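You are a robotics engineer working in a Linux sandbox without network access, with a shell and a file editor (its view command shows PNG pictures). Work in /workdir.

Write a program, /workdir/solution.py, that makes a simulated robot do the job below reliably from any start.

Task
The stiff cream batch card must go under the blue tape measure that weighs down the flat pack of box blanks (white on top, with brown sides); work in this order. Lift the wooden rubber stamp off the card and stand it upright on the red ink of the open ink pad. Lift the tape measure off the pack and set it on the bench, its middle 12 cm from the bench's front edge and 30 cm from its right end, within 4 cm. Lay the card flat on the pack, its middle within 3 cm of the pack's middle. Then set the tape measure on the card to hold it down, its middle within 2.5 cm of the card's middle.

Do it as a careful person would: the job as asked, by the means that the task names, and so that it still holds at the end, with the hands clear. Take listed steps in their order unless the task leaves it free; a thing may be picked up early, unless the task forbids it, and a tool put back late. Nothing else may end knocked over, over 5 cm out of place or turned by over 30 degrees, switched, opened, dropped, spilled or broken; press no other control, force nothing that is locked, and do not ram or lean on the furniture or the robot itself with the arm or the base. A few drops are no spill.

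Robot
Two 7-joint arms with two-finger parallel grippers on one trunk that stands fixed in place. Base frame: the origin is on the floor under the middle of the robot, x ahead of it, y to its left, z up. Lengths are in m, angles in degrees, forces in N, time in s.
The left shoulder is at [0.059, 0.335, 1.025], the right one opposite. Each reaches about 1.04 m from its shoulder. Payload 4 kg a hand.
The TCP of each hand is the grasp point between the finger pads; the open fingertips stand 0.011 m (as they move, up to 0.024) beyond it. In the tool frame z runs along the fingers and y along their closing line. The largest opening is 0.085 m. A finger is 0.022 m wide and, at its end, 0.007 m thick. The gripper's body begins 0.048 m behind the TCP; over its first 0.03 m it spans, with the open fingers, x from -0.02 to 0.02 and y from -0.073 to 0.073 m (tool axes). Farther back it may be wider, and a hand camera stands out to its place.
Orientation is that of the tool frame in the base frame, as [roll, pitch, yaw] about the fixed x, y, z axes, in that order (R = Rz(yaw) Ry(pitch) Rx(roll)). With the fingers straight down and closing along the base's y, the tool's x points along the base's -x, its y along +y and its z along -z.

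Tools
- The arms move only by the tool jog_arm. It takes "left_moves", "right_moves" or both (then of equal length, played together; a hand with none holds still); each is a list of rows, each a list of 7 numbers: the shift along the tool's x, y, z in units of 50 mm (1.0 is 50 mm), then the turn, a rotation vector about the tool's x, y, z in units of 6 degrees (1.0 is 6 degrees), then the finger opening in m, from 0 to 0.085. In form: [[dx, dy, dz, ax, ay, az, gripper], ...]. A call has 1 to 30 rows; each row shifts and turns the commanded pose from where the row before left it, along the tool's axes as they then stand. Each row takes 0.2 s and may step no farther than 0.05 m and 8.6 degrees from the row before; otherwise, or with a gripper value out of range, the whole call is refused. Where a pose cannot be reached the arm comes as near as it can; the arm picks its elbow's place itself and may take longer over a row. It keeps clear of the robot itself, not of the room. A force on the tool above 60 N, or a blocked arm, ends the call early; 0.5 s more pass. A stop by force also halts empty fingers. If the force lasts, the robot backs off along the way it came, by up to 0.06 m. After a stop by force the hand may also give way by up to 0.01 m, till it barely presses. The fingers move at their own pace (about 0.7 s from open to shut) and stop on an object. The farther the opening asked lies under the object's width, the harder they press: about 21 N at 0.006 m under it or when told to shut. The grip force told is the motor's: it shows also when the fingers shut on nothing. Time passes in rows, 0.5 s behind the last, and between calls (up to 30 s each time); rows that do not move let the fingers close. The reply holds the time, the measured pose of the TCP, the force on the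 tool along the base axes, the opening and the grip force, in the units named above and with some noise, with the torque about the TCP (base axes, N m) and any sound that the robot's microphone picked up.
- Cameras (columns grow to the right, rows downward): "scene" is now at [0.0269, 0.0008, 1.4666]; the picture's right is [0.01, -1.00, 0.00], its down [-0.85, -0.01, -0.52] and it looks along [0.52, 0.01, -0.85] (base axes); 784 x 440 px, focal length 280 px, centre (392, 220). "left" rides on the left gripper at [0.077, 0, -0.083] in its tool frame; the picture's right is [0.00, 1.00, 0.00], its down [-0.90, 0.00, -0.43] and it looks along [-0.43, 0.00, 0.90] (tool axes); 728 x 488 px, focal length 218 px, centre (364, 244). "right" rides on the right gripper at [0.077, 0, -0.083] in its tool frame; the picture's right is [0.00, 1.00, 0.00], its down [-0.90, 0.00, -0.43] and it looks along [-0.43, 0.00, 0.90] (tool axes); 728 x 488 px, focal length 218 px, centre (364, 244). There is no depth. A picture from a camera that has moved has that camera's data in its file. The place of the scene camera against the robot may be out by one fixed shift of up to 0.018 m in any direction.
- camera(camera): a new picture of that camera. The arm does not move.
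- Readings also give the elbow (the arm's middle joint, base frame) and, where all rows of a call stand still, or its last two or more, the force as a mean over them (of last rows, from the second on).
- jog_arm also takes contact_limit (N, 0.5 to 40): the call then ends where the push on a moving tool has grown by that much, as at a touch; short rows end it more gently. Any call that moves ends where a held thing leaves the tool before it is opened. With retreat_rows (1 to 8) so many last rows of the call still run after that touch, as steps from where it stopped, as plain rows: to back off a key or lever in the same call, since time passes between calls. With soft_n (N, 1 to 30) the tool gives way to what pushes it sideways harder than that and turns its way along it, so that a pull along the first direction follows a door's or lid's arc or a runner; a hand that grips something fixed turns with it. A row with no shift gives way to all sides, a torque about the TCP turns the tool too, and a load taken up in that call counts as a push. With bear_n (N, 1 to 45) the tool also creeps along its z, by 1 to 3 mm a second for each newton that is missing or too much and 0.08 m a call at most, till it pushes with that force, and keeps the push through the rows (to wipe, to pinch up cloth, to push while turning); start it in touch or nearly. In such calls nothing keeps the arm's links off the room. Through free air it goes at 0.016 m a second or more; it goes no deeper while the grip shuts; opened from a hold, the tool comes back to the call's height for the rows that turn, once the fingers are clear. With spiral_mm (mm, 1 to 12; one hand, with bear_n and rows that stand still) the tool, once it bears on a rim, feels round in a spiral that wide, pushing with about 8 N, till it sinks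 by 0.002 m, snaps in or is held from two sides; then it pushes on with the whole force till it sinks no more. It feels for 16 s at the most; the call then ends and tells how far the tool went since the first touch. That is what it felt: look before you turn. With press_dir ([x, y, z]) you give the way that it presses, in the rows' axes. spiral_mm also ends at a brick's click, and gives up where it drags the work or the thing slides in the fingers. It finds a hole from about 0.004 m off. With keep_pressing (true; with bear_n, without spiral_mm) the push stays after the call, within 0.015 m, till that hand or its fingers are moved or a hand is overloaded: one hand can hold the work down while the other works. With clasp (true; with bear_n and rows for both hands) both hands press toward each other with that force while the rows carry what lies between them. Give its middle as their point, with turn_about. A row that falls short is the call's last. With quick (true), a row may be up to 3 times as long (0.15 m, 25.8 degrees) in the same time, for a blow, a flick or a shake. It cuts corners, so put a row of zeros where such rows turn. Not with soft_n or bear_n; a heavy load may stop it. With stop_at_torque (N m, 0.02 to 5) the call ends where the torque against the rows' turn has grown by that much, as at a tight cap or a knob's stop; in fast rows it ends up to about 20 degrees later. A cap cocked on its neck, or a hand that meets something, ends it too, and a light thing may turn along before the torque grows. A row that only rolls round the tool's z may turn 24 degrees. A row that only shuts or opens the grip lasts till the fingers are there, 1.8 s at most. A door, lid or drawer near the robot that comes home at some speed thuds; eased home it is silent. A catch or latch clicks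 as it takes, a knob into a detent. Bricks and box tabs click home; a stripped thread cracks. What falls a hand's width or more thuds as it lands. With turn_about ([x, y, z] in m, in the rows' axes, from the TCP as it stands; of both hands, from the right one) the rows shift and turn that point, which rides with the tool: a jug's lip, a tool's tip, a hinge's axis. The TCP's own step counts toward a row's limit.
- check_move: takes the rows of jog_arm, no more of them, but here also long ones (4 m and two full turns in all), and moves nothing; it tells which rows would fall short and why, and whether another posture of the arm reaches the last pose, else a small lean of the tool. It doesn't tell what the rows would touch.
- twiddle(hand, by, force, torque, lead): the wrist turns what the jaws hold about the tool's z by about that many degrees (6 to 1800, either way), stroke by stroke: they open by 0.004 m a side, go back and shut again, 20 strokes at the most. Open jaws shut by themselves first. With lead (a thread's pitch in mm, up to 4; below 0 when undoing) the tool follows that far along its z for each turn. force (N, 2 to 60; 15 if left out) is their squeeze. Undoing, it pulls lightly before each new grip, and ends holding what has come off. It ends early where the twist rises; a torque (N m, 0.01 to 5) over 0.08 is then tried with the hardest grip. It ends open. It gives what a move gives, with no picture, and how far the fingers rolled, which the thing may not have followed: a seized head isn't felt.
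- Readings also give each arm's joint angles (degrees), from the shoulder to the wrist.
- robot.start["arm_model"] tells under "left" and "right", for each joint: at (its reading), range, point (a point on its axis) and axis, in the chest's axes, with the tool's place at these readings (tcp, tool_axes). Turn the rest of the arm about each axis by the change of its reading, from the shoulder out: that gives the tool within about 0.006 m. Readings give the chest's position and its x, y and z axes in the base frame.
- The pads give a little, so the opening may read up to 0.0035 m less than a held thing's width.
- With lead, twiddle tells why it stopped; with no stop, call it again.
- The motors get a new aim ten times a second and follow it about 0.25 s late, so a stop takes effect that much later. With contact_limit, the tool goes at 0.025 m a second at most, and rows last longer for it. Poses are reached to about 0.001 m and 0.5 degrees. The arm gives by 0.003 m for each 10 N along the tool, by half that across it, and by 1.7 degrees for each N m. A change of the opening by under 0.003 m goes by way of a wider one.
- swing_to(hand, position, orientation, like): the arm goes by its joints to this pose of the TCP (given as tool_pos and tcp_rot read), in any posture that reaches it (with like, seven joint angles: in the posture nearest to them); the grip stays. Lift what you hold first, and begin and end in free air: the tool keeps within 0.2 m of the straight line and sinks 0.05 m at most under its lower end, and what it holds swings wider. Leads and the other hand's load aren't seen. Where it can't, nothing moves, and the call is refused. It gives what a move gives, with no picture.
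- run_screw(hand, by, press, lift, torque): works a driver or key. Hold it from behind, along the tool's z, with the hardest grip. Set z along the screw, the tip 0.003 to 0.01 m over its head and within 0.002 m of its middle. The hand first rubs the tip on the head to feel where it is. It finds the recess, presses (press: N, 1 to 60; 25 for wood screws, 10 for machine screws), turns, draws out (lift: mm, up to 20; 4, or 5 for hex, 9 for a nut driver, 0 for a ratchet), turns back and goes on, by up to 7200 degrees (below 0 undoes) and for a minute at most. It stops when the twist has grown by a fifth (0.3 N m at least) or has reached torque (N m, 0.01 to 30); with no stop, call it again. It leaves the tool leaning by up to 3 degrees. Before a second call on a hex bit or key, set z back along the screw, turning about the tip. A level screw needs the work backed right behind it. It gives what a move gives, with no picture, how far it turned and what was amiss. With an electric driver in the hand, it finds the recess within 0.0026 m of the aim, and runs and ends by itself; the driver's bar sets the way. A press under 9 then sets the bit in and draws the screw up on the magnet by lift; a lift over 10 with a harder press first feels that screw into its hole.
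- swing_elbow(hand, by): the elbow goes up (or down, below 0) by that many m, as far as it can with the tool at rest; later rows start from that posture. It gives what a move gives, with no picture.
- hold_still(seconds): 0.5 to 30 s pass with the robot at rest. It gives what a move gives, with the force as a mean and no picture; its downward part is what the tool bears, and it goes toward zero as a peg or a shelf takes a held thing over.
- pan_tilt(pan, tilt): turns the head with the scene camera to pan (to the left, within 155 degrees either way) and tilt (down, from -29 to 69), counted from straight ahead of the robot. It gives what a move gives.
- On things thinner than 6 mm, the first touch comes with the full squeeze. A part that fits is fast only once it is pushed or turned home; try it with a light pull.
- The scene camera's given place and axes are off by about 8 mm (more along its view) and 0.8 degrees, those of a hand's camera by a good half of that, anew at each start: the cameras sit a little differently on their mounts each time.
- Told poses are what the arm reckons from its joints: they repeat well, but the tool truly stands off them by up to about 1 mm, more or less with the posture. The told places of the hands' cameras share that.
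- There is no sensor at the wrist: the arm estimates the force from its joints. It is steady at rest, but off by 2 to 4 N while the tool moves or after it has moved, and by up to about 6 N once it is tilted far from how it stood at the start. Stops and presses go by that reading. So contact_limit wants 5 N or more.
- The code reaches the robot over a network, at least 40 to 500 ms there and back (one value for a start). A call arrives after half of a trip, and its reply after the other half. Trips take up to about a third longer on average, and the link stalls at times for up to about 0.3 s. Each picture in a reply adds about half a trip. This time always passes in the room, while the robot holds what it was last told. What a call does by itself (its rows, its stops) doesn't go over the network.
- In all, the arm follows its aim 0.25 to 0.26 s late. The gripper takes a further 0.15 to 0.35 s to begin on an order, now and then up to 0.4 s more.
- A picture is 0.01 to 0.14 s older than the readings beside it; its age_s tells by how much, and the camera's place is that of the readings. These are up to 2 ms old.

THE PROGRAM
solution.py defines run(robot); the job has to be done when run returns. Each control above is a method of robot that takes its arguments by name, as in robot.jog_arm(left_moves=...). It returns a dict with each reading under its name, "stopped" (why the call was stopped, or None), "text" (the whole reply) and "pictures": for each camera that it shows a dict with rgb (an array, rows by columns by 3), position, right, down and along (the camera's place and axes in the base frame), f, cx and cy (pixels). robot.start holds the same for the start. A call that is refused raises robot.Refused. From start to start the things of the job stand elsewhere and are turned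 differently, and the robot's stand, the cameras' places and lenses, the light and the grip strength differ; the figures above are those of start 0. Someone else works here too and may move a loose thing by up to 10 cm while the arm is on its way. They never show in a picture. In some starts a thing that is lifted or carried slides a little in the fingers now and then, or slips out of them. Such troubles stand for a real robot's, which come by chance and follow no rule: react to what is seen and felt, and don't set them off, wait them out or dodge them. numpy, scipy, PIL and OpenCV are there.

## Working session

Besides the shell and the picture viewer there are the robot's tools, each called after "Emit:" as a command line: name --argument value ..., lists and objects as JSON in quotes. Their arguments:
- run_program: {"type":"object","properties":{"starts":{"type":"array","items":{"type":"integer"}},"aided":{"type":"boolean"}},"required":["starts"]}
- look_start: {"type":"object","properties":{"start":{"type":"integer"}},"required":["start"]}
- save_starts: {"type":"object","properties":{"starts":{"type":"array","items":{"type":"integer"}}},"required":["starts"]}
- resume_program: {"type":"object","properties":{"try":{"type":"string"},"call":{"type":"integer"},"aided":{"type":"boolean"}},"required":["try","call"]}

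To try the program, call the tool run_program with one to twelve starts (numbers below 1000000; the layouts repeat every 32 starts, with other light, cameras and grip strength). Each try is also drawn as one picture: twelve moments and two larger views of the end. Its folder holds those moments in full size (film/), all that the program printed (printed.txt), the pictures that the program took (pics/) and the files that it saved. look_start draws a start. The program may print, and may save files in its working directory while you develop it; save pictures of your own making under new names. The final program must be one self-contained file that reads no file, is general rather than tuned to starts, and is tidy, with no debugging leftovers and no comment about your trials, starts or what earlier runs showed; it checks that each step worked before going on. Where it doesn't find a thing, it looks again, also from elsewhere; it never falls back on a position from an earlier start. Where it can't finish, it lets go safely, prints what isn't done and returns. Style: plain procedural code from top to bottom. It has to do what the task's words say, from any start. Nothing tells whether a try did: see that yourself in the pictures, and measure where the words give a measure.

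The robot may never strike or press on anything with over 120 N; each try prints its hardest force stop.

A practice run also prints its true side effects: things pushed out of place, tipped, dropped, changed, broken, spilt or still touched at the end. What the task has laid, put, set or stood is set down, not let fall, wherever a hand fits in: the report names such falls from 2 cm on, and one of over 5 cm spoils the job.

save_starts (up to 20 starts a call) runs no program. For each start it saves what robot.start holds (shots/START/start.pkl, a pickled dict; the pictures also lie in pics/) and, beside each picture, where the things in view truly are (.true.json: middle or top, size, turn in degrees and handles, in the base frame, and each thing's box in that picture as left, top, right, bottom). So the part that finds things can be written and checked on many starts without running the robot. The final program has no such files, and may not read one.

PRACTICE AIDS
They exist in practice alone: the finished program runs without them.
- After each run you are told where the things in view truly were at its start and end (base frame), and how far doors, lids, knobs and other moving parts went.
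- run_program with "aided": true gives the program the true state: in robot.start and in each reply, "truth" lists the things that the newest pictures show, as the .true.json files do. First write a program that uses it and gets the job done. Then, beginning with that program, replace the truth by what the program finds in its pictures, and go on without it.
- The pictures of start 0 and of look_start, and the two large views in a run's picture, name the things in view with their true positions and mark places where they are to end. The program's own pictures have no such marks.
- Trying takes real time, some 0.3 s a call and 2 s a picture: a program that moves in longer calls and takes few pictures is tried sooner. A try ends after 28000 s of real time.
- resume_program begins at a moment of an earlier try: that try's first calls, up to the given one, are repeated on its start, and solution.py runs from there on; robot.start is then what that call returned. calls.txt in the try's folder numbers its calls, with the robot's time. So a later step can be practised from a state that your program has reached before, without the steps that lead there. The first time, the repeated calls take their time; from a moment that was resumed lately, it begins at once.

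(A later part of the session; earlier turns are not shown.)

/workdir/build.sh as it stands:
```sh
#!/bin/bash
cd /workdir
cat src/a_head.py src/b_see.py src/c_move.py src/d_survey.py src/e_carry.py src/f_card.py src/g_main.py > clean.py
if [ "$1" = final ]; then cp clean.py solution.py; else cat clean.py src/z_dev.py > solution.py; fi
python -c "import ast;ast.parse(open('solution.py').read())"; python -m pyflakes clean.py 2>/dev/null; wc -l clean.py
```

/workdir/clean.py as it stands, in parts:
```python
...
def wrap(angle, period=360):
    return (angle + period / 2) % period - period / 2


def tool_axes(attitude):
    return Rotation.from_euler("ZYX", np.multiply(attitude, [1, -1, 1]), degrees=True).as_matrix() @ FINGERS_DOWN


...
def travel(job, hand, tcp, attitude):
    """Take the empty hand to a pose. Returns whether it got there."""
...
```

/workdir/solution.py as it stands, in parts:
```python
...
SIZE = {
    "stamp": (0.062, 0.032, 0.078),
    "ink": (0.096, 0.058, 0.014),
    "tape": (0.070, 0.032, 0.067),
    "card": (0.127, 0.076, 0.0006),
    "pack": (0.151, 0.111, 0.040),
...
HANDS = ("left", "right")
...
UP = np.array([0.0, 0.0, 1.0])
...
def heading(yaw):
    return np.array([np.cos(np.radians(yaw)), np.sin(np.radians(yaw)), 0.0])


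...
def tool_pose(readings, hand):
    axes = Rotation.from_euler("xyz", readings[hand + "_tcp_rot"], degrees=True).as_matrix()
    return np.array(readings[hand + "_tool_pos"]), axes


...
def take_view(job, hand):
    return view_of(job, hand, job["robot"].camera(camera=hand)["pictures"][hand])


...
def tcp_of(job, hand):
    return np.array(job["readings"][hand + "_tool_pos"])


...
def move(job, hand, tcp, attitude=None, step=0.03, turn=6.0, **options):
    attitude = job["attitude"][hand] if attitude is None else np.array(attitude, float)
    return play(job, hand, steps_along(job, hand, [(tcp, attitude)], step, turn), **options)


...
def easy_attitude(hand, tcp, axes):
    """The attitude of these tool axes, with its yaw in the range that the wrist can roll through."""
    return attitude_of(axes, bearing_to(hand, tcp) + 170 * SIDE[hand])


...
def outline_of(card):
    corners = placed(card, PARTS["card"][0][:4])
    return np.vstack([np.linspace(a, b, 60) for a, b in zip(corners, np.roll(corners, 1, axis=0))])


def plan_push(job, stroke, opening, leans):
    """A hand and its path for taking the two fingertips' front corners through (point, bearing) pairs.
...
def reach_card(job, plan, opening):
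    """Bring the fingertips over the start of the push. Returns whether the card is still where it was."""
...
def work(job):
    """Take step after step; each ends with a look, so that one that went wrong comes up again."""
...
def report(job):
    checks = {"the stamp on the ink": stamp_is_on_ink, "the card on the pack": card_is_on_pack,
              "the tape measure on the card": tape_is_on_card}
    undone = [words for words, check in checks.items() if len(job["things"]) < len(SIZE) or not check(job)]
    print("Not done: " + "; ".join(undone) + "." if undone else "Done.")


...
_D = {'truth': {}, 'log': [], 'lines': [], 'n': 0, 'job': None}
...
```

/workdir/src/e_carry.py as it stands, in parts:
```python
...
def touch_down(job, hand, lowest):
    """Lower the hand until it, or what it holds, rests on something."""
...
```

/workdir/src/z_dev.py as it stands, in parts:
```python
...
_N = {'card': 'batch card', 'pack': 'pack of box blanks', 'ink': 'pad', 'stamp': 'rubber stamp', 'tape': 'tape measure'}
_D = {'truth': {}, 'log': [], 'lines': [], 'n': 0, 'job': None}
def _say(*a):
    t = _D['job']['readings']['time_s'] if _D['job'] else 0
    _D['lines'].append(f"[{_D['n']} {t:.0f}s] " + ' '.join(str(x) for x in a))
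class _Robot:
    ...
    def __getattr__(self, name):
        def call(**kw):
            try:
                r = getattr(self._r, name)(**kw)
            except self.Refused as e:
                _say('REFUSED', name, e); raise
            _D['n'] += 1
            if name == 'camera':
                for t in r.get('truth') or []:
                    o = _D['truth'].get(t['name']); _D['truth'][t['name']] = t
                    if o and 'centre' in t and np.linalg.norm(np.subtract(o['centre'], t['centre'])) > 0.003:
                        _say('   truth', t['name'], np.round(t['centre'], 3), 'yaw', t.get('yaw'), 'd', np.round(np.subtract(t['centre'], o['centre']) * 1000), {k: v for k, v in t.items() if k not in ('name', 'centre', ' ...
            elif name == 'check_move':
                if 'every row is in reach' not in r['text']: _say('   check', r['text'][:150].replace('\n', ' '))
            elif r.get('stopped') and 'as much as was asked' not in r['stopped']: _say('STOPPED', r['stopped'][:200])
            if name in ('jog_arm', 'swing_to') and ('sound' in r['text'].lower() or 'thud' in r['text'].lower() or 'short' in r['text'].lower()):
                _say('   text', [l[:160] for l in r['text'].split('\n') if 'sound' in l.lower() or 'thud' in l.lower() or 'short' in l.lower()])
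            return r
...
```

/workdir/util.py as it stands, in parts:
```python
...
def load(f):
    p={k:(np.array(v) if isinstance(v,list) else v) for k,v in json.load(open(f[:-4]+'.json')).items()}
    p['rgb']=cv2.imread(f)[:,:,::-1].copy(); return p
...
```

```bash
cd /workdir; cut -c1-170 runs/009_start7/trace.txt
```

```text
[7 20s]    truth empty bulb box [0.87  0.24  0.828] yaw -90.0 d [ 0. 80.  0.] {'tilt': 0, 'foot_top_z': [0.78, 0.876]}
[7 20s]    truth empty bulb box flap [0.913 0.24  0.901] yaw None d [ 0. 80.  0.] {'moves': 'turns', 'axis': [0.0, 1.0, 0.0], 'pivot': [0.897, 0.24, 0.876], 'now': 125.0,
[9 24s]    truth empty bulb box [0.87  0.16  0.828] yaw -90.0 d [  0. -80.   0.] {'tilt': 0, 'foot_top_z': [0.78, 0.876]}
[9 24s]    truth empty bulb box flap [0.913 0.16  0.901] yaw None d [  0. -80.   0.] {'moves': 'turns', 'axis': [0.0, 1.0, 0.0], 'pivot': [0.897, 0.16, 0.876], 'now': 125
[9 24s]    truth empty bulb box [0.87  0.24  0.828] yaw -90.0 d [ 0. 80.  0.] {'tilt': 0, 'foot_top_z': [0.78, 0.876]}
[9 24s]    truth empty bulb box flap [0.913 0.24  0.901] yaw None d [ 0. 80.  0.] {'moves': 'turns', 'axis': [0.0, 1.0, 0.0], 'pivot': [0.897, 0.24, 0.876], 'now': 125.0,
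[11 28s]    truth empty bulb box [0.87  0.16  0.828] yaw -90.0 d [  0. -80.   0.] {'tilt': 0, 'foot_top_z': [0.78, 0.876]}
[11 28s]    truth empty bulb box flap [0.913 0.16  0.901] yaw None d [  0. -80.   0.] {'moves': 'turns', 'axis': [0.0, 1.0, 0.0], 'pivot': [0.897, 0.16, 0.876], 'now': 12
[11 28s]    truth empty bulb box [0.87  0.24  0.828] yaw -90.0 d [ 0. 80.  0.] {'tilt': 0, 'foot_top_z': [0.78, 0.876]}
[11 28s]    truth empty bulb box flap [0.913 0.24  0.901] yaw None d [ 0. 80.  0.] {'moves': 'turns', 'axis': [0.0, 1.0, 0.0], 'pivot': [0.897, 0.24, 0.876], 'now': 125.0
[14 38s]    truth empty bulb box flap [0.913 0.16  0.901] yaw None d [  0. -80.   0.] {'moves': 'turns', 'axis': [0.0, 1.0, 0.0], 'pivot': [0.897, 0.16, 0.876], 'now': 12
[14 38s]    truth empty bulb box [0.87  0.16  0.828] yaw -90.0 d [  0. -80.   0.] {'tilt': 0, 'foot_top_z': [0.78, 0.876]}
[14 38s]    truth empty bulb box flap [0.913 0.24  0.901] yaw None d [ 0. 80.  0.] {'moves': 'turns', 'axis': [0.0, 1.0, 0.0], 'pivot': [0.897, 0.24, 0.876], 'now': 125.0
[14 38s]    truth empty bulb box [0.87  0.24  0.828] yaw -90.0 d [ 0. 80.  0.] {'tilt': 0, 'foot_top_z': [0.78, 0.876]}
[18 47s]    truth empty bulb box flap [0.913 0.16  0.901] yaw None d [  0. -80.   0.] {'moves': 'turns', 'axis': [0.0, 1.0, 0.0], 'pivot': [0.897, 0.16, 0.876], 'now': 12
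[18 47s]    truth empty bulb box [0.87  0.16  0.828] yaw -90.0 d [  0. -80.   0.] {'tilt': 0, 'foot_top_z': [0.78, 0.876]}
[18 47s] calib 20 0.95 z 0.7778
[18 47s]    sight pack 8 [0.703 0.201 0.778] 89 L=0.91 err [3 1] -1
[18 47s]    sight ink 8 [ 0.913 -0.215  0.778] 2 L=0.99 err [-3 -2] -0
[18 47s]    sight card 8 [ 0.64  -0.081  0.778] 89 L=0.92 err [ 0 -1] -1
[18 47s]    sight stamp 8 [ 0.64  -0.081  0.778] 89 L=0.74 err [ 0 -1] -1
[18 47s]    sight tape 8 [0.702 0.159 0.818] 87 L=0.68 err [ 2 -1] -3
[18 47s] bench [ 0.5435 -0.5999  0.7778] -0.5
[18 47s] STEP stand_stamp_on_ink
[19 47s]    choose right 2.98 [-106.  -50.   -0.] [-193.  -50.    0.]
[21 56s]    sight stamp right [ 0.638 -0.081  0.778] 89 L=0.88 err [-2 -1] -1
[24 63s]    pick_up True 0.03
[25 63s]    carry 1.26 rise 0.02 [-193.  -50.    0.]
[27 68s]    truth rubber stamp [ 0.835 -0.197  0.853] yaw -177.0 d [ 195. -117.   33.] {'tilt': 0, 'foot_top_z': [0.813, 0.892]}
[27 68s]    truth rejected bulb [ 1.152 -0.33   0.804] yaw -90.0 d [  4. -60.   0.] {'tilt': 79, 'foot_top_z': [0.772, 0.837]}
[27 68s]    sight ink right [ 0.917 -0.215  0.778] 4 L=0.99 err [ 1 -2] 2
[30 75s]    touch [ 0.9178 -0.2147  0.8543] [0.8, 2.0, 0.7] 0.03
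[34 81s]    truth rubber stamp [ 0.918 -0.216  0.833] yaw -175.0 d [ 83. -19. -20.] {'tilt': 0, 'foot_top_z': [0.794, 0.872]}
[34 81s]    truth rejected bulb [ 1.148 -0.27   0.804] yaw -90.0 d [-4. 60.  0.] {'tilt': 79, 'foot_top_z': [0.772, 0.837]}
[34 81s]    truth rejected bulb [ 1.152 -0.33   0.804] yaw -90.0 d [  4. -60.   0.] {'tilt': 79, 'foot_top_z': [0.772, 0.837]}
[34 81s]    sight ink right [ 0.915 -0.214  0.778] 1 L=0.97 err [-1 -1] -1
[34 81s]    sight stamp right [ 0.916 -0.217  0.792] 5 L=0.98 err [-2 -1] 0
[36 94s]    swing right True [-31.   7.  11. 108. -46.  67. 101.]
[36 94s] STEP set_tape_aside
[37 94s]    choose right 2.23 [-93. -50.   0.] [-150.  -50.    0.]
[40 100s]    truth empty bulb box [0.87  0.24  0.828] yaw -90.0 d [ 0. 80.  0.] {'tilt': 0, 'foot_top_z': [0.78, 0.876]}
[40 100s]    truth empty bulb box flap [0.913 0.24  0.901] yaw None d [ 0. 80.  0.] {'moves': 'turns', 'axis': [0.0, 1.0, 0.0], 'pivot': [0.897, 0.24, 0.876], 'now': 125.
[40 100s]    truth light bulb [0.869 0.489 0.83 ] yaw -90.0 d [ 0. 62.  0.] {'tilt': 0, 'foot_top_z': [0.786, 0.874]}
[40 100s]    sight tape right [0.699 0.157 0.818] 90 L=0.84 err [-1 -3] 0
[43 107s]    pick_up True 0.032
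[44 107s]    carry 1.65 rise 0.02 [-150.  -50.    0.]
[49 122s]    touch [ 0.666  -0.3012  0.8182] [1.1, 3.2, -1.1] 0.032
[53 129s]    truth tape measure [ 0.67  -0.3    0.813] yaw -150.0 d [ -30. -460.  -40.] {'tilt': 1, 'foot_top_z': [0.78, 0.847]}
[53 129s]    sight tape right [ 0.666 -0.302  0.778] 29 L=0.82 err [-4 -2] -1
[55 132s]    truth empty bulb box [0.87  0.16  0.828] yaw -90.0 d [  0. -80.   0.] {'tilt': 0, 'foot_top_z': [0.78, 0.876]}
[55 132s]    truth empty bulb box flap [0.913 0.16  0.901] yaw None d [  0. -80.   0.] {'moves': 'turns', 'axis': [0.0, 1.0, 0.0], 'pivot': [0.897, 0.16, 0.876], 'now': 1
[55 132s]    sight card right [ 0.638 -0.083  0.778] 90 L=0.97 err [-2 -3] -0
[55 132s] STEP push_card_to_edge
[56 132s]    choose right 1.42 [-180.  -32.    0.] [-180.  -32.    0.]
[58 134s]    truth empty bulb box [0.87  0.24  0.828] yaw -90.0 d [ 0. 80.  0.] {'tilt': 0, 'foot_top_z': [0.78, 0.876]}
[58 134s]    truth empty bulb box flap [0.913 0.24  0.901] yaw None d [ 0. 80.  0.] {'moves': 'turns', 'axis': [0.0, 1.0, 0.0], 'pivot': [0.897, 0.24, 0.876], 'now': 125.
[58 134s]    sight card right [ 0.638 -0.08   0.778] 90 L=0.90 err [-2  0] -0
[61 140s]    touch [ 0.6878 -0.083   0.7998] [-0.5, -0.2, 0.0] 0.0704
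[65 150s]    truth batch card [ 0.619 -0.079  0.78 ] yaw -92.0 d [-21.   1.   0.] {'tilt': 0, 'foot_top_z': [0.78, 0.781]}
[65 150s]    sight card right [ 0.617 -0.081  0.778] 88 L=0.98 err [-2 -2] -0
[67 153s]    truth empty bulb box [0.87  0.16  0.828] yaw -90.0 d [  0. -80.   0.] {'tilt': 0, 'foot_top_z': [0.78, 0.876]}
[67 153s]    sight card 2 [ 0.617 -0.081  0.778] 88 L=0.98 err [-2 -2] -0
[67 153s] STEP push_card_to_edge
[68 153s]    choose right 1.42 [-182.  -32.    0.] [-180.  -32.    0.]
[70 158s]    truth empty bulb box flap [0.913 0.16  0.901] yaw None d [  0. -80.   0.] {'moves': 'turns', 'axis': [0.0, 1.0, 0.0], 'pivot': [0.897, 0.16, 0.876], 'now': 1
[70 158s]    truth empty bulb box [0.87  0.24  0.828] yaw -90.0 d [ 0. 80.  0.] {'tilt': 0, 'foot_top_z': [0.78, 0.876]}
[70 158s]    truth empty bulb box flap [0.913 0.24  0.901] yaw None d [ 0. 80.  0.] {'moves': 'turns', 'axis': [0.0, 1.0, 0.0], 'pivot': [0.897, 0.24, 0.876], 'now': 125.
[70 158s]    sight card right [ 0.617 -0.078  0.778] 87 L=0.87 err [-2  1] -1
[73 164s]    touch [ 0.6673 -0.0822  0.7996] [0.3, -0.1, 0.1] 0.0704
[77 172s]    truth batch card [ 0.608 -0.078  0.78 ] yaw -92.0 d [-11.   1.   0.] {'tilt': 0, 'foot_top_z': [0.78, 0.781]}
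[77 172s]    sight card right [ 0.606 -0.081  0.778] 87 L=0.99 err [-2 -3] -1
[79 176s]    sight card 2 [ 0.606 -0.081  0.778] 87 L=0.98 err [-2 -3] -1
[79 176s] STEP push_card_to_edge
[80 176s]    choose right 1.42 [-183.  -32.    0.] [-180.  -32.    0.]
[82 182s]    truth empty bulb box [0.87  0.16  0.828] yaw -90.0 d [  0. -80.   0.] {'tilt': 0, 'foot_top_z': [0.78, 0.876]}
[82 182s]    truth empty bulb box flap [0.913 0.16  0.901] yaw None d [  0. -80.   0.] {'moves': 'turns', 'axis': [0.0, 1.0, 0.0], 'pivot': [0.897, 0.16, 0.876], 'now': 1
[82 182s]    truth empty bulb box [0.87  0.24  0.828] yaw -90.0 d [ 0. 80.  0.] {'tilt': 0, 'foot_top_z': [0.78, 0.876]}
[82 182s]    truth empty bulb box flap [0.913 0.24  0.901] yaw None d [ 0. 80.  0.] {'moves': 'turns', 'axis': [0.0, 1.0, 0.0], 'pivot': [0.897, 0.24, 0.876], 'now': 125.
[82 182s]    sight card right [ 0.606 -0.076  0.778] 87 L=0.88 err [-2  2] -1
[85 188s]    touch [ 0.6562 -0.0826  0.7998] [-0.9, 1.4, 0.5] 0.0704
[89 195s]    truth batch card [ 0.598 -0.078  0.78 ] yaw -92.0 d [-10.   0.   0.] {'tilt': 0, 'foot_top_z': [0.78, 0.781]}
[89 195s]    sight card right [ 0.596 -0.08   0.778] 88 L=0.94 err [-2 -2] 0
[91 198s]    sight card 2 [ 0.596 -0.08   0.778] 88 L=0.93 err [-2 -2] 0
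[91 198s] STEP push_card_to_edge
[92 198s]    choose right 1.42 [-182.  -32.    0.] [-180.  -32.    0.]
[94 204s]    truth empty bulb box [0.87  0.16  0.828] yaw -90.0 d [  0. -80.   0.] {'tilt': 0, 'foot_top_z': [0.78, 0.876]}
[94 204s]    truth empty bulb box flap [0.913 0.16  0.901] yaw None d [  0. -80.   0.] {'moves': 'turns', 'axis': [0.0, 1.0, 0.0], 'pivot': [0.897, 0.16, 0.876], 'now': 1
[94 204s]    truth empty bulb box [0.87  0.24  0.828] yaw -90.0 d [ 0. 80.  0.] {'tilt': 0, 'foot_top_z': [0.78, 0.876]}
[94 204s]    truth empty bulb box flap [0.913 0.24  0.901] yaw None d [ 0. 80.  0.] {'moves': 'turns', 'axis': [0.0, 1.0, 0.0], 'pivot': [0.897, 0.24, 0.876], 'now': 125.
[94 204s]    sight card right [ 0.596 -0.075  0.778] 88 L=0.88 err [-2  3] 0
[97 210s]    touch [ 0.6463 -0.0814  0.7998] [-0.8, 1.2, 0.0] 0.0704
[101 217s]    truth batch card [ 0.579 -0.076  0.78 ] yaw -94.0 d [-19.   2.   0.] {'tilt': 0, 'foot_top_z': [0.78, 0.781]}
[101 217s]    sight card right [ 0.577 -0.078  0.778] 85 L=0.96 err [-2 -2] -1
[101 217s] STEP push_card_to_edge
[102 217s]    choose right 1.44 [-185.  -32.    0.] [-180.  -32.    0.]
[104 221s]    truth empty bulb box [0.87  0.16  0.828] yaw -90.0 d [  0. -80.   0.] {'tilt': 0, 'foot_top_z': [0.78, 0.876]}
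[104 221s]    truth empty bulb box flap [0.913 0.16  0.901] yaw None d [  0. -80.   0.] {'moves': 'turns', 'axis': [0.0, 1.0, 0.0], 'pivot': [0.897, 0.16, 0.876], 'now': 
[104 221s]    truth empty bulb box [0.87  0.24  0.828] yaw -90.0 d [ 0. 80.  0.] {'tilt': 0, 'foot_top_z': [0.78, 0.876]}
[104 221s]    truth empty bulb box flap [0.913 0.24  0.901] yaw None d [ 0. 80.  0.] {'moves': 'turns', 'axis': [0.0, 1.0, 0.0], 'pivot': [0.897, 0.24, 0.876], 'now': 125
[104 221s]    sight card right [ 0.577 -0.074  0.778] 86 L=0.87 err [-2  2] -0
[107 227s]    touch [ 0.6276 -0.083   0.7998] [-0.8, 0.7, 0.8] 0.0704
[111 234s]    truth batch card [ 0.575 -0.075  0.78 ] yaw -94.0 d [-4.  1.  0.] {'tilt': 0, 'foot_top_z': [0.78, 0.781]}
[111 234s]    sight card right [ 0.573 -0.077  0.778] 86 L=0.96 err [-2 -2] 0
[111 234s] STEP push_card_to_edge
[112 234s]    choose right 1.43 [-184.  -32.    0.] [-180.  -32.    0.]
[114 237s]    truth empty bulb box [0.87  0.16  0.828] yaw -90.0 d [  0. -80.   0.] {'tilt': 0, 'foot_top_z': [0.78, 0.876]}
[114 237s]    truth empty bulb box flap [0.913 0.16  0.901] yaw None d [  0. -80.   0.] {'moves': 'turns', 'axis': [0.0, 1.0, 0.0], 'pivot': [0.897, 0.16, 0.876], 'now': 
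[114 237s]    truth empty bulb box [0.87  0.24  0.828] yaw -90.0 d [ 0. 80.  0.] {'tilt': 0, 'foot_top_z': [0.78, 0.876]}
[114 237s]    truth empty bulb box flap [0.913 0.24  0.901] yaw None d [ 0. 80.  0.] {'moves': 'turns', 'axis': [0.0, 1.0, 0.0], 'pivot': [0.897, 0.24, 0.876], 'now': 125
[114 237s]    sight card right [ 0.573 -0.072  0.778] 86 L=0.86 err [-2  3] -0
[117 243s]    touch [ 0.623  -0.0807  0.7997] [-0.2, 1.6, 0.2] 0.0704
[121 249s]    truth batch card [ 0.569 -0.074  0.78 ] yaw -94.0 d [-6.  1.  0.] {'tilt': 0, 'foot_top_z': [0.78, 0.781]}
[121 249s]    sight card right [ 0.567 -0.076  0.778] 86 L=0.98 err [-2 -2] 0
[121 249s] STEP push_card_to_edge
[122 249s]    choose right 1.44 [-184.  -32.    0.] [-181.  -32.    0.]
[124 253s]    truth empty bulb box [0.87  0.16  0.828] yaw -90.0 d [  0. -80.   0.] {'tilt': 0, 'foot_top_z': [0.78, 0.876]}
[124 253s]    truth empty bulb box flap [0.913 0.16  0.901] yaw None d [  0. -80.   0.] {'moves': 'turns', 'axis': [0.0, 1.0, 0.0], 'pivot': [0.897, 0.16, 0.876], 'now': 
[124 253s]    truth empty bulb box [0.87  0.24  0.828] yaw -90.0 d [ 0. 80.  0.] {'tilt': 0, 'foot_top_z': [0.78, 0.876]}
[124 253s]    truth empty bulb box flap [0.913 0.24  0.901] yaw None d [ 0. 80.  0.] {'moves': 'turns', 'axis': [0.0, 1.0, 0.0], 'pivot': [0.897, 0.24, 0.876], 'now': 125
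[124 253s]    sight card right [ 0.567 -0.073  0.778] 86 L=0.87 err [-2  1] -0
[127 259s]    touch [ 0.6173 -0.0789  0.7997] [-0.5, 1.0, 0.3] 0.0704
[131 264s]    truth batch card [ 0.566 -0.074  0.78 ] yaw -92.0 d [-3.  0.  0.] {'tilt': 0, 'foot_top_z': [0.78, 0.781]}
[131 264s]    sight card right [ 0.564 -0.076  0.778] 87 L=0.96 err [-2 -2] -1
[131 264s] STEP lift_card_onto_pack
[133 279s]    swing right True [-32.  68. -11. 119. -86.  80. -85.]
[136 283s]    truth empty bulb box [0.87  0.16  0.828] yaw -90.0 d [  0. -80.   0.] {'tilt': 0, 'foot_top_z': [0.78, 0.876]}
[136 283s]    truth empty bulb box flap [0.913 0.16  0.901] yaw None d [  0. -80.   0.] {'moves': 'turns', 'axis': [0.0, 1.0, 0.0], 'pivot': [0.897, 0.16, 0.876], 'now': 
[136 283s]    truth empty bulb box [0.87  0.24  0.828] yaw -90.0 d [ 0. 80.  0.] {'tilt': 0, 'foot_top_z': [0.78, 0.876]}
[136 283s]    truth empty bulb box flap [0.913 0.24  0.901] yaw None d [ 0. 80.  0.] {'moves': 'turns', 'axis': [0.0, 1.0, 0.0], 'pivot': [0.897, 0.24, 0.876], 'now': 125
[136 283s]    truth light bulb [0.869 0.427 0.83 ] yaw -70.0 d [  0. -62.   0.] {'tilt': 0, 'foot_top_z': [0.786, 0.874]}
[136 283s]    truth light bulb [0.869 0.489 0.83 ] yaw -90.0 d [ 0. 62.  0.] {'tilt': 0, 'foot_top_z': [0.786, 0.874]}
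[136 283s]    sight card left [ 0.566 -0.074  0.778] 87 L=0.97 err [0 0] -1
[138 289s]    pinch True 0.0004 [-0.9, 2.4, -2.5]
[138 289s]    lay [0.663 0.092 0.856] [-20.   5.  76.] card [ 0.564 -0.076  0.778] 87 0.96 err [-2 -2] -1
[140 294s]    truth batch card [0.636 0.043 0.869] yaw -92.0 d [ 70. 117.  89.] {'tilt': 0, 'foot_top_z': [0.868, 0.87]}
[140 294s]    truth empty bulb box [0.87  0.16  0.828] yaw -90.0 d [  0. -80.   0.] {'tilt': 0, 'foot_top_z': [0.78, 0.876]}
[140 294s]    truth empty bulb box flap [0.913 0.16  0.901] yaw None d [  0. -80.   0.] {'moves': 'turns', 'axis': [0.0, 1.0, 0.0], 'pivot': [0.897, 0.16, 0.876], 'now': 
[140 294s]    truth empty bulb box [0.87  0.24  0.828] yaw -90.0 d [ 0. 80.  0.] {'tilt': 0, 'foot_top_z': [0.78, 0.876]}
[140 294s]    truth empty bulb box flap [0.913 0.24  0.901] yaw None d [ 0. 80.  0.] {'moves': 'turns', 'axis': [0.0, 1.0, 0.0], 'pivot': [0.897, 0.24, 0.876], 'now': 125
[140 294s]    truth light bulb [0.869 0.427 0.83 ] yaw -70.0 d [  0. -62.   0.] {'tilt': 0, 'foot_top_z': [0.786, 0.874]}
[140 294s]    truth light bulb [0.869 0.489 0.83 ] yaw -90.0 d [ 0. 62.  0.] {'tilt': 0, 'foot_top_z': [0.786, 0.874]}
[140 294s]    sight pack left [0.703 0.199 0.778] 89 L=0.96 err [ 3 -1] -1
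[140 294s]    lay [0.662 0.09  0.855] [-19.   5.  76.] card [0.636 0.043 0.867] 87 0.97 err [0 0] -1
[146 319s]    swing right True [-33.   7.   9. 107. -45.  67. 100.]
[148 322s]    truth batch card [0.701 0.149 0.82 ] yaw -90.0 d [ 65. 106. -49.] {'tilt': 0, 'foot_top_z': [0.82, 0.821]}
[148 322s]    truth empty bulb box flap [0.913 0.16  0.901] yaw None d [  0. -80.   0.] {'moves': 'turns', 'axis': [0.0, 1.0, 0.0], 'pivot': [0.897, 0.16, 0.876], 'now': 
[148 322s]    truth empty bulb box [0.87  0.16  0.828] yaw -90.0 d [  0. -80.   0.] {'tilt': 0, 'foot_top_z': [0.78, 0.876]}
[148 322s]    truth empty bulb box flap [0.913 0.24  0.901] yaw None d [ 0. 80.  0.] {'moves': 'turns', 'axis': [0.0, 1.0, 0.0], 'pivot': [0.897, 0.24, 0.876], 'now': 125
[148 322s]    truth empty bulb box [0.87  0.24  0.828] yaw -90.0 d [ 0. 80.  0.] {'tilt': 0, 'foot_top_z': [0.78, 0.876]}
[148 322s]    truth light bulb [0.869 0.427 0.83 ] yaw -70.0 d [  0. -62.   0.] {'tilt': 0, 'foot_top_z': [0.786, 0.874]}
[148 322s]    sight pack left [0.701 0.198 0.778] 89 L=0.84 err [ 1 -2] -1
[148 322s]    sight card left [0.703 0.15  0.818] 89 L=0.85 err [2 1] -1
[150 326s]    truth empty bulb box flap [0.913 0.16  0.901] yaw None d [  0. -80.   0.] {'moves': 'turns', 'axis': [0.0, 1.0, 0.0], 'pivot': [0.897, 0.16, 0.876], 'now': 
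[150 326s]    truth empty bulb box [0.87  0.16  0.828] yaw -90.0 d [  0. -80.   0.] {'tilt': 0, 'foot_top_z': [0.78, 0.876]}
[150 326s]    truth light bulb [0.869 0.489 0.83 ] yaw -90.0 d [ 0. 62.  0.] {'tilt': 0, 'foot_top_z': [0.786, 0.874]}
[150 326s]    truth light bulb [0.869 0.551 0.83 ] yaw -110.0 d [ 0. 62.  0.] {'tilt': 0, 'foot_top_z': [0.786, 0.874]}
[150 326s]    sight pack 2 [0.702 0.197 0.778] 89 L=0.84 err [ 2 -3] -1
[150 326s]    sight card 2 [0.703 0.148 0.818] 89 L=0.91 err [ 2 -1] -1
[150 326s] STEP push_card_onto_pack
[152 329s]    choose right 2.42 [-91. -24.   0.] [-91. -24.   0.]
[154 334s]    truth empty bulb box [0.87  0.24  0.828] yaw -90.0 d [ 0. 80.  0.] {'tilt': 0, 'foot_top_z': [0.78, 0.876]}
[154 334s]    truth empty bulb box flap [0.913 0.24  0.901] yaw None d [ 0. 80.  0.] {'moves': 'turns', 'axis': [0.0, 1.0, 0.0], 'pivot': [0.897, 0.24, 0.876], 'now': 125
[154 334s]    truth light bulb [0.869 0.427 0.83 ] yaw -70.0 d [   0. -124.    0.] {'tilt': 0, 'foot_top_z': [0.786, 0.874]}
[154 334s]    sight card right [0.701 0.147 0.818] 91 L=0.89 err [ 0 -2] 1
[162 351s]    truth batch card [0.708 0.199 0.82 ] yaw -91.0 d [ 7. 50.  0.] {'tilt': 0, 'foot_top_z': [0.82, 0.821]}
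[162 351s]    truth empty bulb box flap [0.913 0.16  0.901] yaw None d [  0. -80.   0.] {'moves': 'turns', 'axis': [0.0, 1.0, 0.0], 'pivot': [0.897, 0.16, 0.876], 'now': 
[162 351s]    truth empty bulb box [0.87  0.16  0.828] yaw -90.0 d [  0. -80.   0.] {'tilt': 0, 'foot_top_z': [0.78, 0.876]}
[162 351s]    truth empty bulb box flap [0.913 0.24  0.901] yaw None d [ 0. 80.  0.] {'moves': 'turns', 'axis': [0.0, 1.0, 0.0], 'pivot': [0.897, 0.24, 0.876], 'now': 125
[162 351s]    truth empty bulb box [0.87  0.24  0.828] yaw -90.0 d [ 0. 80.  0.] {'tilt': 0, 'foot_top_z': [0.78, 0.876]}
[162 351s]    truth light bulb [0.869 0.489 0.83 ] yaw -90.0 d [ 0. 62.  0.] {'tilt': 0, 'foot_top_z': [0.786, 0.874]}
[162 351s]    sight pack left [0.701 0.201 0.778] 89 L=0.96 err [1 1] -1
[162 351s]    sight card left [0.71  0.2   0.818] 448 L=0.90 err [2 1] -1
[164 355s]    truth light bulb [0.869 0.427 0.83 ] yaw -70.0 d [  0. -62.   0.] {'tilt': 0, 'foot_top_z': [0.786, 0.874]}
[164 355s]    truth empty bulb box flap [0.913 0.16  0.901] yaw None d [  0. -80.   0.] {'moves': 'turns', 'axis': [0.0, 1.0, 0.0], 'pivot': [0.897, 0.16, 0.876], 'now': 
[164 355s]    truth empty bulb box [0.87  0.16  0.828] yaw -90.0 d [  0. -80.   0.] {'tilt': 0, 'foot_top_z': [0.78, 0.876]}
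[164 355s]    truth light bulb [0.869 0.489 0.83 ] yaw -90.0 d [ 0. 62.  0.] {'tilt': 0, 'foot_top_z': [0.786, 0.874]}
[164 355s]    truth light bulb [0.869 0.551 0.83 ] yaw -110.0 d [ 0. 62.  0.] {'tilt': 0, 'foot_top_z': [0.786, 0.874]}
[164 355s]    sight pack 2 [0.701 0.2   0.778] 90 L=0.96 err [1 0] -0
[164 355s]    sight card 2 [0.71  0.199 0.818] 448 L=0.94 err [2 0] -1
[164 355s] STEP set_tape_on_card
[166 358s]    choose right 2.82 [-151.  -50.    0.] [-122.  -50.   -0.]
[168 361s]    sight tape right [ 0.667 -0.302  0.778] 29 L=0.91 err [-3 -2] -1
[171 368s]    pick_up True 0.032
[172 368s]    carry 1.12 rise 0.02 [-122.  -50.   -0.]
[175 376s]    truth tape measure [0.67  0.134 0.872] yaw -122.0 d [  0. 434.  59.] {'tilt': 1, 'foot_top_z': [0.838, 0.906]}
[175 376s]    truth empty bulb box [0.87  0.24  0.828] yaw -90.0 d [ 0. 80.  0.] {'tilt': 0, 'foot_top_z': [0.78, 0.876]}
[175 376s]    truth empty bulb box flap [0.913 0.24  0.901] yaw None d [ 0. 80.  0.] {'moves': 'turns', 'axis': [0.0, 1.0, 0.0], 'pivot': [0.897, 0.24, 0.876], 'now': 125
[175 376s]    truth light bulb [0.869 0.427 0.83 ] yaw -70.0 d [   0. -124.    0.] {'tilt': 0, 'foot_top_z': [0.786, 0.874]}
[175 376s]    truth light bulb [0.869 0.489 0.83 ] yaw -90.0 d [ 0. 62.  0.] {'tilt': 0, 'foot_top_z': [0.786, 0.874]}
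[175 376s]    sight pack right [0.699 0.198 0.778] 90 L=0.94 err [-1 -2] -0
[175 376s]    sight card right [0.708 0.199 0.818] 448 L=0.84 err [0 0] -1
[178 384s]    touch [0.7088 0.1978 0.8596] [0.8, 1.2, -0.7] 0.032
[184 395s]    truth tape measure [0.711 0.201 0.854] yaw -123.0 d [ 41.  67. -18.] {'tilt': 1, 'foot_top_z': [0.82, 0.888]}
[184 395s]    truth empty bulb box flap [0.913 0.16  0.901] yaw None d [  0. -80.   0.] {'moves': 'turns', 'axis': [0.0, 1.0, 0.0], 'pivot': [0.897, 0.16, 0.876], 'now': 
[184 395s]    truth empty bulb box [0.87  0.16  0.828] yaw -90.0 d [  0. -80.   0.] {'tilt': 0, 'foot_top_z': [0.78, 0.876]}
[184 395s]    truth light bulb [0.869 0.427 0.83 ] yaw -70.0 d [  0. -62.   0.] {'tilt': 0, 'foot_top_z': [0.786, 0.874]}
[184 395s]    truth light bulb [0.869 0.489 0.83 ] yaw -90.0 d [ 0. 62.  0.] {'tilt': 0, 'foot_top_z': [0.786, 0.874]}
[184 395s]    truth light bulb [0.869 0.551 0.83 ] yaw -110.0 d [ 0. 62.  0.] {'tilt': 0, 'foot_top_z': [0.786, 0.874]}
[184 395s]    sight pack left [0.701 0.201 0.778] 89 L=0.94 err [1 1] -1
[184 395s]    sight card left NONE
[184 395s]    sight tape left [0.712 0.201 0.818] 776 L=0.96 err [1 0] -1
[186 399s]    truth empty bulb box flap [0.913 0.24  0.901] yaw None d [ 0. 80.  0.] {'moves': 'turns', 'axis': [0.0, 1.0, 0.0], 'pivot': [0.897, 0.24, 0.876], 'now': 125
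[186 399s]    truth empty bulb box [0.87  0.24  0.828] yaw -90.0 d [ 0. 80.  0.] {'tilt': 0, 'foot_top_z': [0.78, 0.876]}
[186 399s]    truth light bulb [0.869 0.427 0.83 ] yaw -70.0 d [   0. -124.    0.] {'tilt': 0, 'foot_top_z': [0.786, 0.874]}
[186 399s]    truth empty bulb box flap [0.913 0.16  0.901] yaw None d [  0. -80.   0.] {'moves': 'turns', 'axis': [0.0, 1.0, 0.0], 'pivot': [0.897, 0.16, 0.876], 'now': 
[186 399s]    truth empty bulb box [0.87  0.16  0.828] yaw -90.0 d [  0. -80.   0.] {'tilt': 0, 'foot_top_z': [0.78, 0.876]}
[186 399s]    truth light bulb [0.869 0.489 0.83 ] yaw -90.0 d [ 0. 62.  0.] {'tilt': 0, 'foot_top_z': [0.786, 0.874]}
[186 399s]    truth light bulb [0.869 0.551 0.83 ] yaw -110.0 d [ 0. 62.  0.] {'tilt': 0, 'foot_top_z': [0.786, 0.874]}
[186 399s]    sight pack 2 [0.701 0.201 0.778] 89 L=0.95 err [1 1] -1
[186 399s]    sight card 2 NONE
[186 399s]    sight tape 2 [0.713 0.201 0.818] 777 L=0.87 err [2 0] 0
[188 405s]    truth empty bulb box flap [0.913 0.24  0.901] yaw None d [ 0. 80.  0.] {'moves': 'turns', 'axis': [0.0, 1.0, 0.0], 'pivot': [0.897, 0.24, 0.876], 'now': 125
[188 405s]    truth empty bulb box [0.87  0.24  0.828] yaw -90.0 d [ 0. 80.  0.] {'tilt': 0, 'foot_top_z': [0.78, 0.876]}
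[188 405s]    truth light bulb [0.869 0.427 0.83 ] yaw -70.0 d [   0. -124.    0.] {'tilt': 0, 'foot_top_z': [0.786, 0.874]}
[188 405s]    truth light bulb [0.869 0.489 0.83 ] yaw -90.0 d [ 0. 62.  0.] {'tilt': 0, 'foot_top_z': [0.786, 0.874]}
[188 405s]    sight pack 2 [0.701 0.201 0.778] 89 L=0.94 err [1 1] -1
[188 405s]    sight card 2 NONE
[188 405s]    sight tape 2 [0.712 0.201 0.818] 777 L=0.74 err [1 0] 0
[193 416s]    sight card 2 NONE
[196 424s]    truth empty bulb box flap [0.913 0.16  0.901] yaw None d [  0. -80.   0.] {'moves': 'turns', 'axis': [0.0, 1.0, 0.0], 'pivot': [0.897, 0.16, 0.876], 'now': 
[196 424s]    truth empty bulb box [0.87  0.16  0.828] yaw -90.0 d [  0. -80.   0.] {'tilt': 0, 'foot_top_z': [0.78, 0.876]}
[196 424s]    truth light bulb [0.869 0.427 0.83 ] yaw -70.0 d [  0. -62.   0.] {'tilt': 0, 'foot_top_z': [0.786, 0.874]}
[196 424s]    truth light bulb [0.869 0.489 0.83 ] yaw -90.0 d [ 0. 62.  0.] {'tilt': 0, 'foot_top_z': [0.786, 0.874]}
[196 424s]    truth light bulb [0.869 0.551 0.83 ] yaw -110.0 d [ 0. 62.  0.] {'tilt': 0, 'foot_top_z': [0.786, 0.874]}
[196 424s]    sight pack 2 [0.7   0.201 0.778] 89 L=0.94 err [0 1] -1
[196 424s]    sight card 2 [0.708 0.201 0.818] 448 L=0.73 err [0 2] -1
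[196 424s]    sight tape 2 [0.711 0.202 0.818] 777 L=0.86 err [0 1] 0
[199 432s]    truth rejected bulb [ 1.148 -0.27   0.804] yaw -90.0 d [-4. 60.  0.] {'tilt': 79, 'foot_top_z': [0.772, 0.837]}
[199 432s]    truth rejected bulb [ 1.152 -0.33   0.804] yaw -90.0 d [  4. -60.   0.] {'tilt': 79, 'foot_top_z': [0.772, 0.837]}
[199 432s]    sight ink right [ 0.915 -0.215  0.778] 1 L=0.97 err [-1 -2] -1
[199 432s]    sight stamp right [ 0.916 -0.218  0.792] 5 L=0.98 err [-2 -2] 0
[200 436s] END cpu 31
```

```bash
cd /workdir; python - <<'EOF'
s=open('src/z_dev.py').read()
s=s.replace("if o and 'centre' in t and np.linalg.norm(np.subtract(o['centre'], t['centre'])) > 0.003:","if o and t['name'] in _N.values() and np.linalg.norm(np.subtract(_c(o), _c(t))) > 0.002:")
a=s.index("                        _say('   truth'"); b=s.index("            elif name == 'check_move'")
s=s[:a]+"                        _say('   truth', t['name'][:6], np.round(_c(t), 3), 'yaw', t.get('yaw'), 'd', np.round(np.subtract(_c(t), _c(o)) * 1000).astype(int), 'tilt', t.get('tilt'))\n"+s[b:]
s=s.replace("def _say(","def _c(t): return t.get('centre', t.get('top'))\ndef _say(")
open('src/z_dev.py','w').write(s)
EOF
sed -n '58,64p;153,162p' runs/009_start7/calls.txt | cut -c1-260; ls runs/009_start7/film
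```

```text
58 134.4 s camera
59 137.3 s jog_arm
60 139.0 s jog_arm
61 140.4 s jog_arm
62 145.2 s jog_arm
63 147.1 s jog_arm
64 149.5 s jog_arm
153 334.0 s jog_arm
154 334.1 s camera
155 336.5 s jog_arm
156 338.4 s jog_arm
157 341.4 s jog_arm
158 342.2 s jog_arm
159 343.5 s jog_arm
160 348.2 s jog_arm
161 351.2 s jog_arm
162 351.3 s camera
00_0s.png
01_28s.png
02_51s.png
03_73s.png
04_99s.png
05_129s.png
06_153s.png
07_193s.png
08_240s.png
09_302s.png
10_355s.png
11_436s.png
```

```bash
cd /workdir; cat > resume.py <<'EOF'
import sys,pickle,base64,zlib,subprocess,numpy as np
run,call=sys.argv[1],int(sys.argv[2])
subprocess.run(['./build.sh'])
log,clutter=pickle.load(open(f'runs/{run}/log.pkl','rb'))
e=next(e for e in log if e['n']>=call)
st=dict(e['job'],clutter=np.float16(clutter))
b=base64.b64encode(zlib.compress(pickle.dumps(st))).decode()
body=open(sys.argv[3]).read() if len(sys.argv)>3 else 'def experiment(job):\n    work(job); report(job)\n'
open('solution.py','a').write(f'''
import base64, zlib
{body}
def _run(robot):
    st = pickle.loads(zlib.decompress(base64.b64decode({b!r})))
    job = dict(st, robot=robot, readings=robot.start, clutter=cKDTree(np.float64(st["clutter"])))
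    job["attitude"] = {{h: easy_attitude(h, *tool_pose(robot.start, h)) for h in HANDS}}
    job["opening"] = {{h: round(robot.start[h + "_gripper_width"], 3) for h in HANDS}}
    _D['job'] = job; _D['n'] = {call}
    experiment(job)
''')
EOF
cat > x1.py <<'EOF'
def tr(job, hand, what):
    take_view(job, hand); t=_D['truth']['batch card']
    print(what, np.round(tcp_of(job,hand),4), np.round(job['attitude'][hand],1), job['readings'][hand+'_force'], 'card', t['centre'], t['yaw'], t['tilt'])
def experiment(job):
    pack, card = job["things"]["pack"], job["things"]["card"]
    sides = [(pack["yaw"] + 90 * k, SIZE["pack"][k % 2] / 2) for k in range(4)]
    overhang, bearing, half = max((((outline_of(card) - pack["at"]) @ heading(yaw)).max() - half, yaw, half) for yaw, half in sides)
    outwards = heading(bearing)
    side = card["at"] + (half - (card["at"] - pack["at"]) @ outwards) * outwards - 0.008 * UP
    stroke = [(side + gap * outwards, bearing + 180) for gap in (overhang + 0.012, 0.003)]
    print(stroke)
    plan = plan_push(job, stroke, 0.04, (-24, -12, 0, 12, 24))
    reach_card(job, plan, 0.04)
    hand = plan["hand"]
    move(job, hand, plan["stroke"][0][0] + 0.03 * UP, step=0.008)
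    move(job, hand, *plan["stroke"][0], step=0.005, contact_limit=9); tr(job,hand,'down')
    move(job, hand, (plan["stroke"][1][0]+plan["stroke"][0][0])/2, step=0.004, contact_limit=9); tr(job,hand,'half')
    move(job, hand, *plan["stroke"][1], step=0.004, contact_limit=9); tr(job,hand,'pushed')
    move(job, hand, tcp_of(job, hand) + 0.008 * outwards); tr(job,hand,'back')
    move(job, hand, tcp_of(job, hand) + 0.07 * UP); tr(job,hand,'up')
EOF
python resume.py 009_start7 153 x1.py
```

```text
1270 clean.py
```

Emit:
resume_program --try "009_start7" --call 153 --aided true

```text
start 7: the program ran to its end; ended at 346 s after 14 calls; force stops 0; side effects: none; picture: runs/010_start7/film.png
truly, at the start (base frame, m): rubber stamp middle [0.64, -0.08, 0.82], turned -90.0 degrees; pad top [0.916, -0.213, 0.794], turned -178.0 degrees; tape measure middle [0.7, 0.16, 0.853], turned -90.0 degrees; checking bench top top [0.69, 0.25, 0.78], turned -90.0 degrees; batch card middle [0.64, -0.08, 0.78], turned -90.0 degrees; pack of box blanks middle [0.7, 0.2, 0.8], turned 0.0 degrees
truly, at the end (base frame, m): rubber stamp middle [0.918, -0.216, 0.833], turned -175.0 degrees; pad top [0.916, -0.213, 0.794], turned -178.0 degrees; tape measure middle [0.67, -0.3, 0.813], turned -150.0 degrees; checking bench top top [0.69, 0.25, 0.78], turned -90.0 degrees; batch card middle [0.708, 0.199, 0.82], turned -91.0 degrees; pack of box blanks middle [0.7, 0.2, 0.8], turned 0.0 degrees; sample box flap middle [0.867, 0.08, 0.876], turned to -0.0 degrees (shut 0.0, open 150.0); sample box middle [0.87, 0.08, 0.828], turned -90.0 degrees; empty bulb box middle [0.87, 0.16, 0.828], turned -90.0 degrees; empty bulb box flap middle [0.913,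 0.16, 0.901], turned to 125.0 degrees (shut 0.0, open 150.0); empty bulb box middle [0.87, 0.24, 0.828], turned -90.0 degrees; empty bulb box flap middle [0.913, 0.24, 0.901], turned to 125.0 degrees (shut 0.0, open 150.0); marker pen middle [0.968, -0.05, 0.789], turned -107.0 degrees; light bulb middle [0.869, 0.427, 0.83], turned -70.0 degrees; ink pad middle [0.917, -0.249, 0.788], turned -178.0 degrees; print button middle [1.09, -0.06, 0.861], slid to -0.0 (shut 0.0, open 0.004)
truly, parts that move: sample box flap turns from 0 (shut) to 150 (open) degrees: -0 at the start, -0 to -0 on the way, -0 at the end; empty bulb box flap turns from 0 (shut) to 150 (open) degrees: 125 at the start, 125 to 125 on the way, 125 at the end; empty bulb box flap turns from 0 (shut) to 150 (open) degrees: 125 at the start, 125 to 125 on the way, 125 at the end; print button slides from 0 (shut) to 4 (open) mm: -0 at the start, -0 to -0 on the way, -0 at the end; spray bottle trigger turns from 0 (shut) to 20 (open) degrees: -0 at the start, -0 to -0 on the way, -0 at the end; empty bulb box flap turns from 0 (shut) to 150 (open) degrees: 125 at the start, 125 to 125 on the way, 125 at the end
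[(array([0.70150765, 0.07283637, 0.80977587]), np.float64(449.0513943789225)), (array([0.7022692 , 0.11883006, 0.80977587]), np.float64(449.0513943789225))]
down [0.701  0.0541 0.8237] [-90.9 -24.3  -0.1] [0.0, 1.1, -0.9] card [0.708, 0.199, 0.82] -91.0 0
half [0.7019 0.0773 0.8252] [-90.9 -24.2  -0.1] [0.1, -1.0, -1.7] card [0.708, 0.199, 0.82] -91.0 0
pushed [0.7017 0.0999 0.8252] [-91.3 -24.2  -0.1] [0.0, -0.7, -1.6] card [0.708, 0.199, 0.82] -91.0 0
back [0.7011 0.0921 0.8255] [-91.3 -24.2  -0.2] [0.3, 0.4, -1.4] card [0.708, 0.199, 0.82] -91.0 0
up [0.701  0.0918 0.8944] [-91.4 -24.1  -0.2] [0.0, -0.5, -1.0] card [0.708, 0.199, 0.82] -91.0 0
0 steps [167 346s] END cpu 1
```

```bash
cd /workdir; python - <<'EOF'
s=open('x1.py').read()
a=s.index('    move(job, hand, plan["stroke"][0][0] + 0.03')
s=s[:a].replace("    print(stroke)\n","")+'''    for dz in (0.06,0.05,0.04,0.03,0.02,0.01,0.0):
        move(job, hand, plan["stroke"][0][0] + dz * UP, step=0.008); tr(job,hand,dz)
'''
open('x1.py','w').write(s)
EOF
python resume.py 009_start7 153 x1.py
```

```text
1270 clean.py
```

Emit:
resume_program --try "009_start7" --call 153 --aided true

```text
start 7: the program ran to its end; ended at 345 s after 17 calls; force stops 0; side effects: none; picture: runs/011_start7/film.png
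truly, at the start (base frame, m): rubber stamp middle [0.64, -0.08, 0.82], turned -90.0 degrees; pad top [0.916, -0.213, 0.794], turned -178.0 degrees; tape measure middle [0.7, 0.16, 0.853], turned -90.0 degrees; checking bench top top [0.69, 0.25, 0.78], turned -90.0 degrees; batch card middle [0.64, -0.08, 0.78], turned -90.0 degrees; pack of box blanks middle [0.7, 0.2, 0.8], turned 0.0 degrees
truly, at the end (base frame, m): rubber stamp middle [0.918, -0.216, 0.833], turned -175.0 degrees; pad top [0.916, -0.213, 0.794], turned -178.0 degrees; tape measure middle [0.67, -0.3, 0.813], turned -150.0 degrees; checking bench top top [0.69, 0.25, 0.78], turned -90.0 degrees; batch card middle [0.708, 0.199, 0.82], turned -91.0 degrees; pack of box blanks middle [0.7, 0.2, 0.8], turned 0.0 degrees; sample box middle [0.87, 0.08, 0.828], turned -90.0 degrees; sample box flap middle [0.867, 0.08, 0.876], turned to -0.0 degrees (shut 0.0, open 150.0); empty bulb box middle [0.87, 0.16, 0.828], turned -90.0 degrees; empty bulb box flap middle [0.913, 0.16, 0.901], turned to 125.0 degrees (shut 0.0, open 150.0); empty bulb box middle [0.87, 0.24, 0.828], turned -90.0 degrees; marker pen middle [0.968, -0.05, 0.789], turned -107.0 degrees; empty bulb box flap middle [0.913, 0.24, 0.901], turned to 125.0 degrees (shut 0.0, open 150.0); ink pad middle [0.917, -0.249, 0.788], turned -178.0 degrees; light bulb middle [0.869, 0.427, 0.83], turned -70.0 degrees; label printer middle [1.136, -0.03, 0.825], turned -90.0 degrees
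truly, parts that move: sample box flap turns from 0 (shut) to 150 (open) degrees: -0 at the start, -0 to -0 on the way, -0 at the end; empty bulb box flap turns from 0 (shut) to 150 (open) degrees: 125 at the start, 125 to 125 on the way, 125 at the end; empty bulb box flap turns from 0 (shut) to 150 (open) degrees: 125 at the start, 125 to 125 on the way, 125 at the end
0.06 [0.7002 0.0536 0.8847] [-90.8 -23.9   0.2] [-0.3, 0.5, -1.8] card [0.701, 0.149, 0.82] -90.0 0
0.05 [0.7012 0.0551 0.8734] [-90.8 -23.9   0.1] [0.2, 0.1, -0.5] card [0.708, 0.199, 0.82] -91.0 0
0.04 [0.7012 0.0537 0.865 ] [-90.8 -23.9   0.1] [-0.3, 0.9, -0.4] card [0.708, 0.199, 0.82] -91.0 0
0.03 [0.7016 0.0537 0.855 ] [-90.8 -23.9   0.1] [0.6, -0.8, -0.1] card [0.708, 0.199, 0.82] -91.0 0
0.02 [0.7013 0.0545 0.8444] [-90.8 -23.9   0.1] [-0.3, 0.3, -0.8] card [0.708, 0.199, 0.82] -91.0 0
0.01 [0.7008 0.0543 0.8343] [-90.8 -23.9   0.1] [0.3, -0.5, -1.0] card [0.708, 0.199, 0.82] -91.0 0
0.0 [0.7011 0.0541 0.825 ] [-90.8 -23.9   0.1] [0.3, 0.0, -1.0] card [0.708, 0.199, 0.82] -91.0 0
0 steps [170 344s] END cpu 1
```

```bash
cd /workdir; cat > x1.py <<'EOF'
def tr(job, hand, what):
    take_view(job, hand); t=_D['truth']['batch card']
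    print(what, np.round(tcp_of(job,hand),4), np.round(job['attitude'][hand],1), job['readings'][hand+'_force'], 'card', t['centre'], t['yaw'])
    return np.array(t['centre']), t['yaw']
def experiment(job):
    hand='right'; c,yaw=tr(job,hand,'start')
    for lean,opening,bear,pre in ((32,0.07,8,0),(32,0.07,0,0.003),(32,0.05,8,0),(12,0.07,4,0),(12,0.07,8,0)):
        b=180+wrap(yaw-90,180); c[2]=0.78
        stroke=[(c-(0.038+d)*heading(b),b) for d in (0.008,-0.014)]
        plan=plan_push(job,stroke,opening,(lean,)); hand=plan['hand']; job['opening'][hand]=opening
        travel(job,hand,*plan['path'][0])
        (start,att),(end,_)=plan['stroke']
        move(job, hand, start + 0.006 * UP, step=0.01); touch_down(job, hand, start[2] - 0.01)
        h=tcp_of(job,hand)[2]; print(lean,opening,bear,pre,'touch',round(h-start[2],4), 'aim x',round(c[0]-0.014,3))
        if bear: move(job,hand,np.array([*end[:2],h]),step=0.004,bear_n=bear,press_dir=(-UP @ tool_axes(att)).tolist())
        else:
            move(job,hand,np.array([*start[:2],h-pre])); print('   pre',job['readings'][hand+'_force'])
            move(job,hand,np.array([*end[:2],tcp_of(job,hand)[2]]),step=0.004)
        tr(job,hand,'   end'); move(job,hand,tcp_of(job,hand)+0.05*UP); c,yaw=tr(job,hand,'   up')
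EOF
python resume.py 009_start7 57 x1.py
```

```text
1270 clean.py
```

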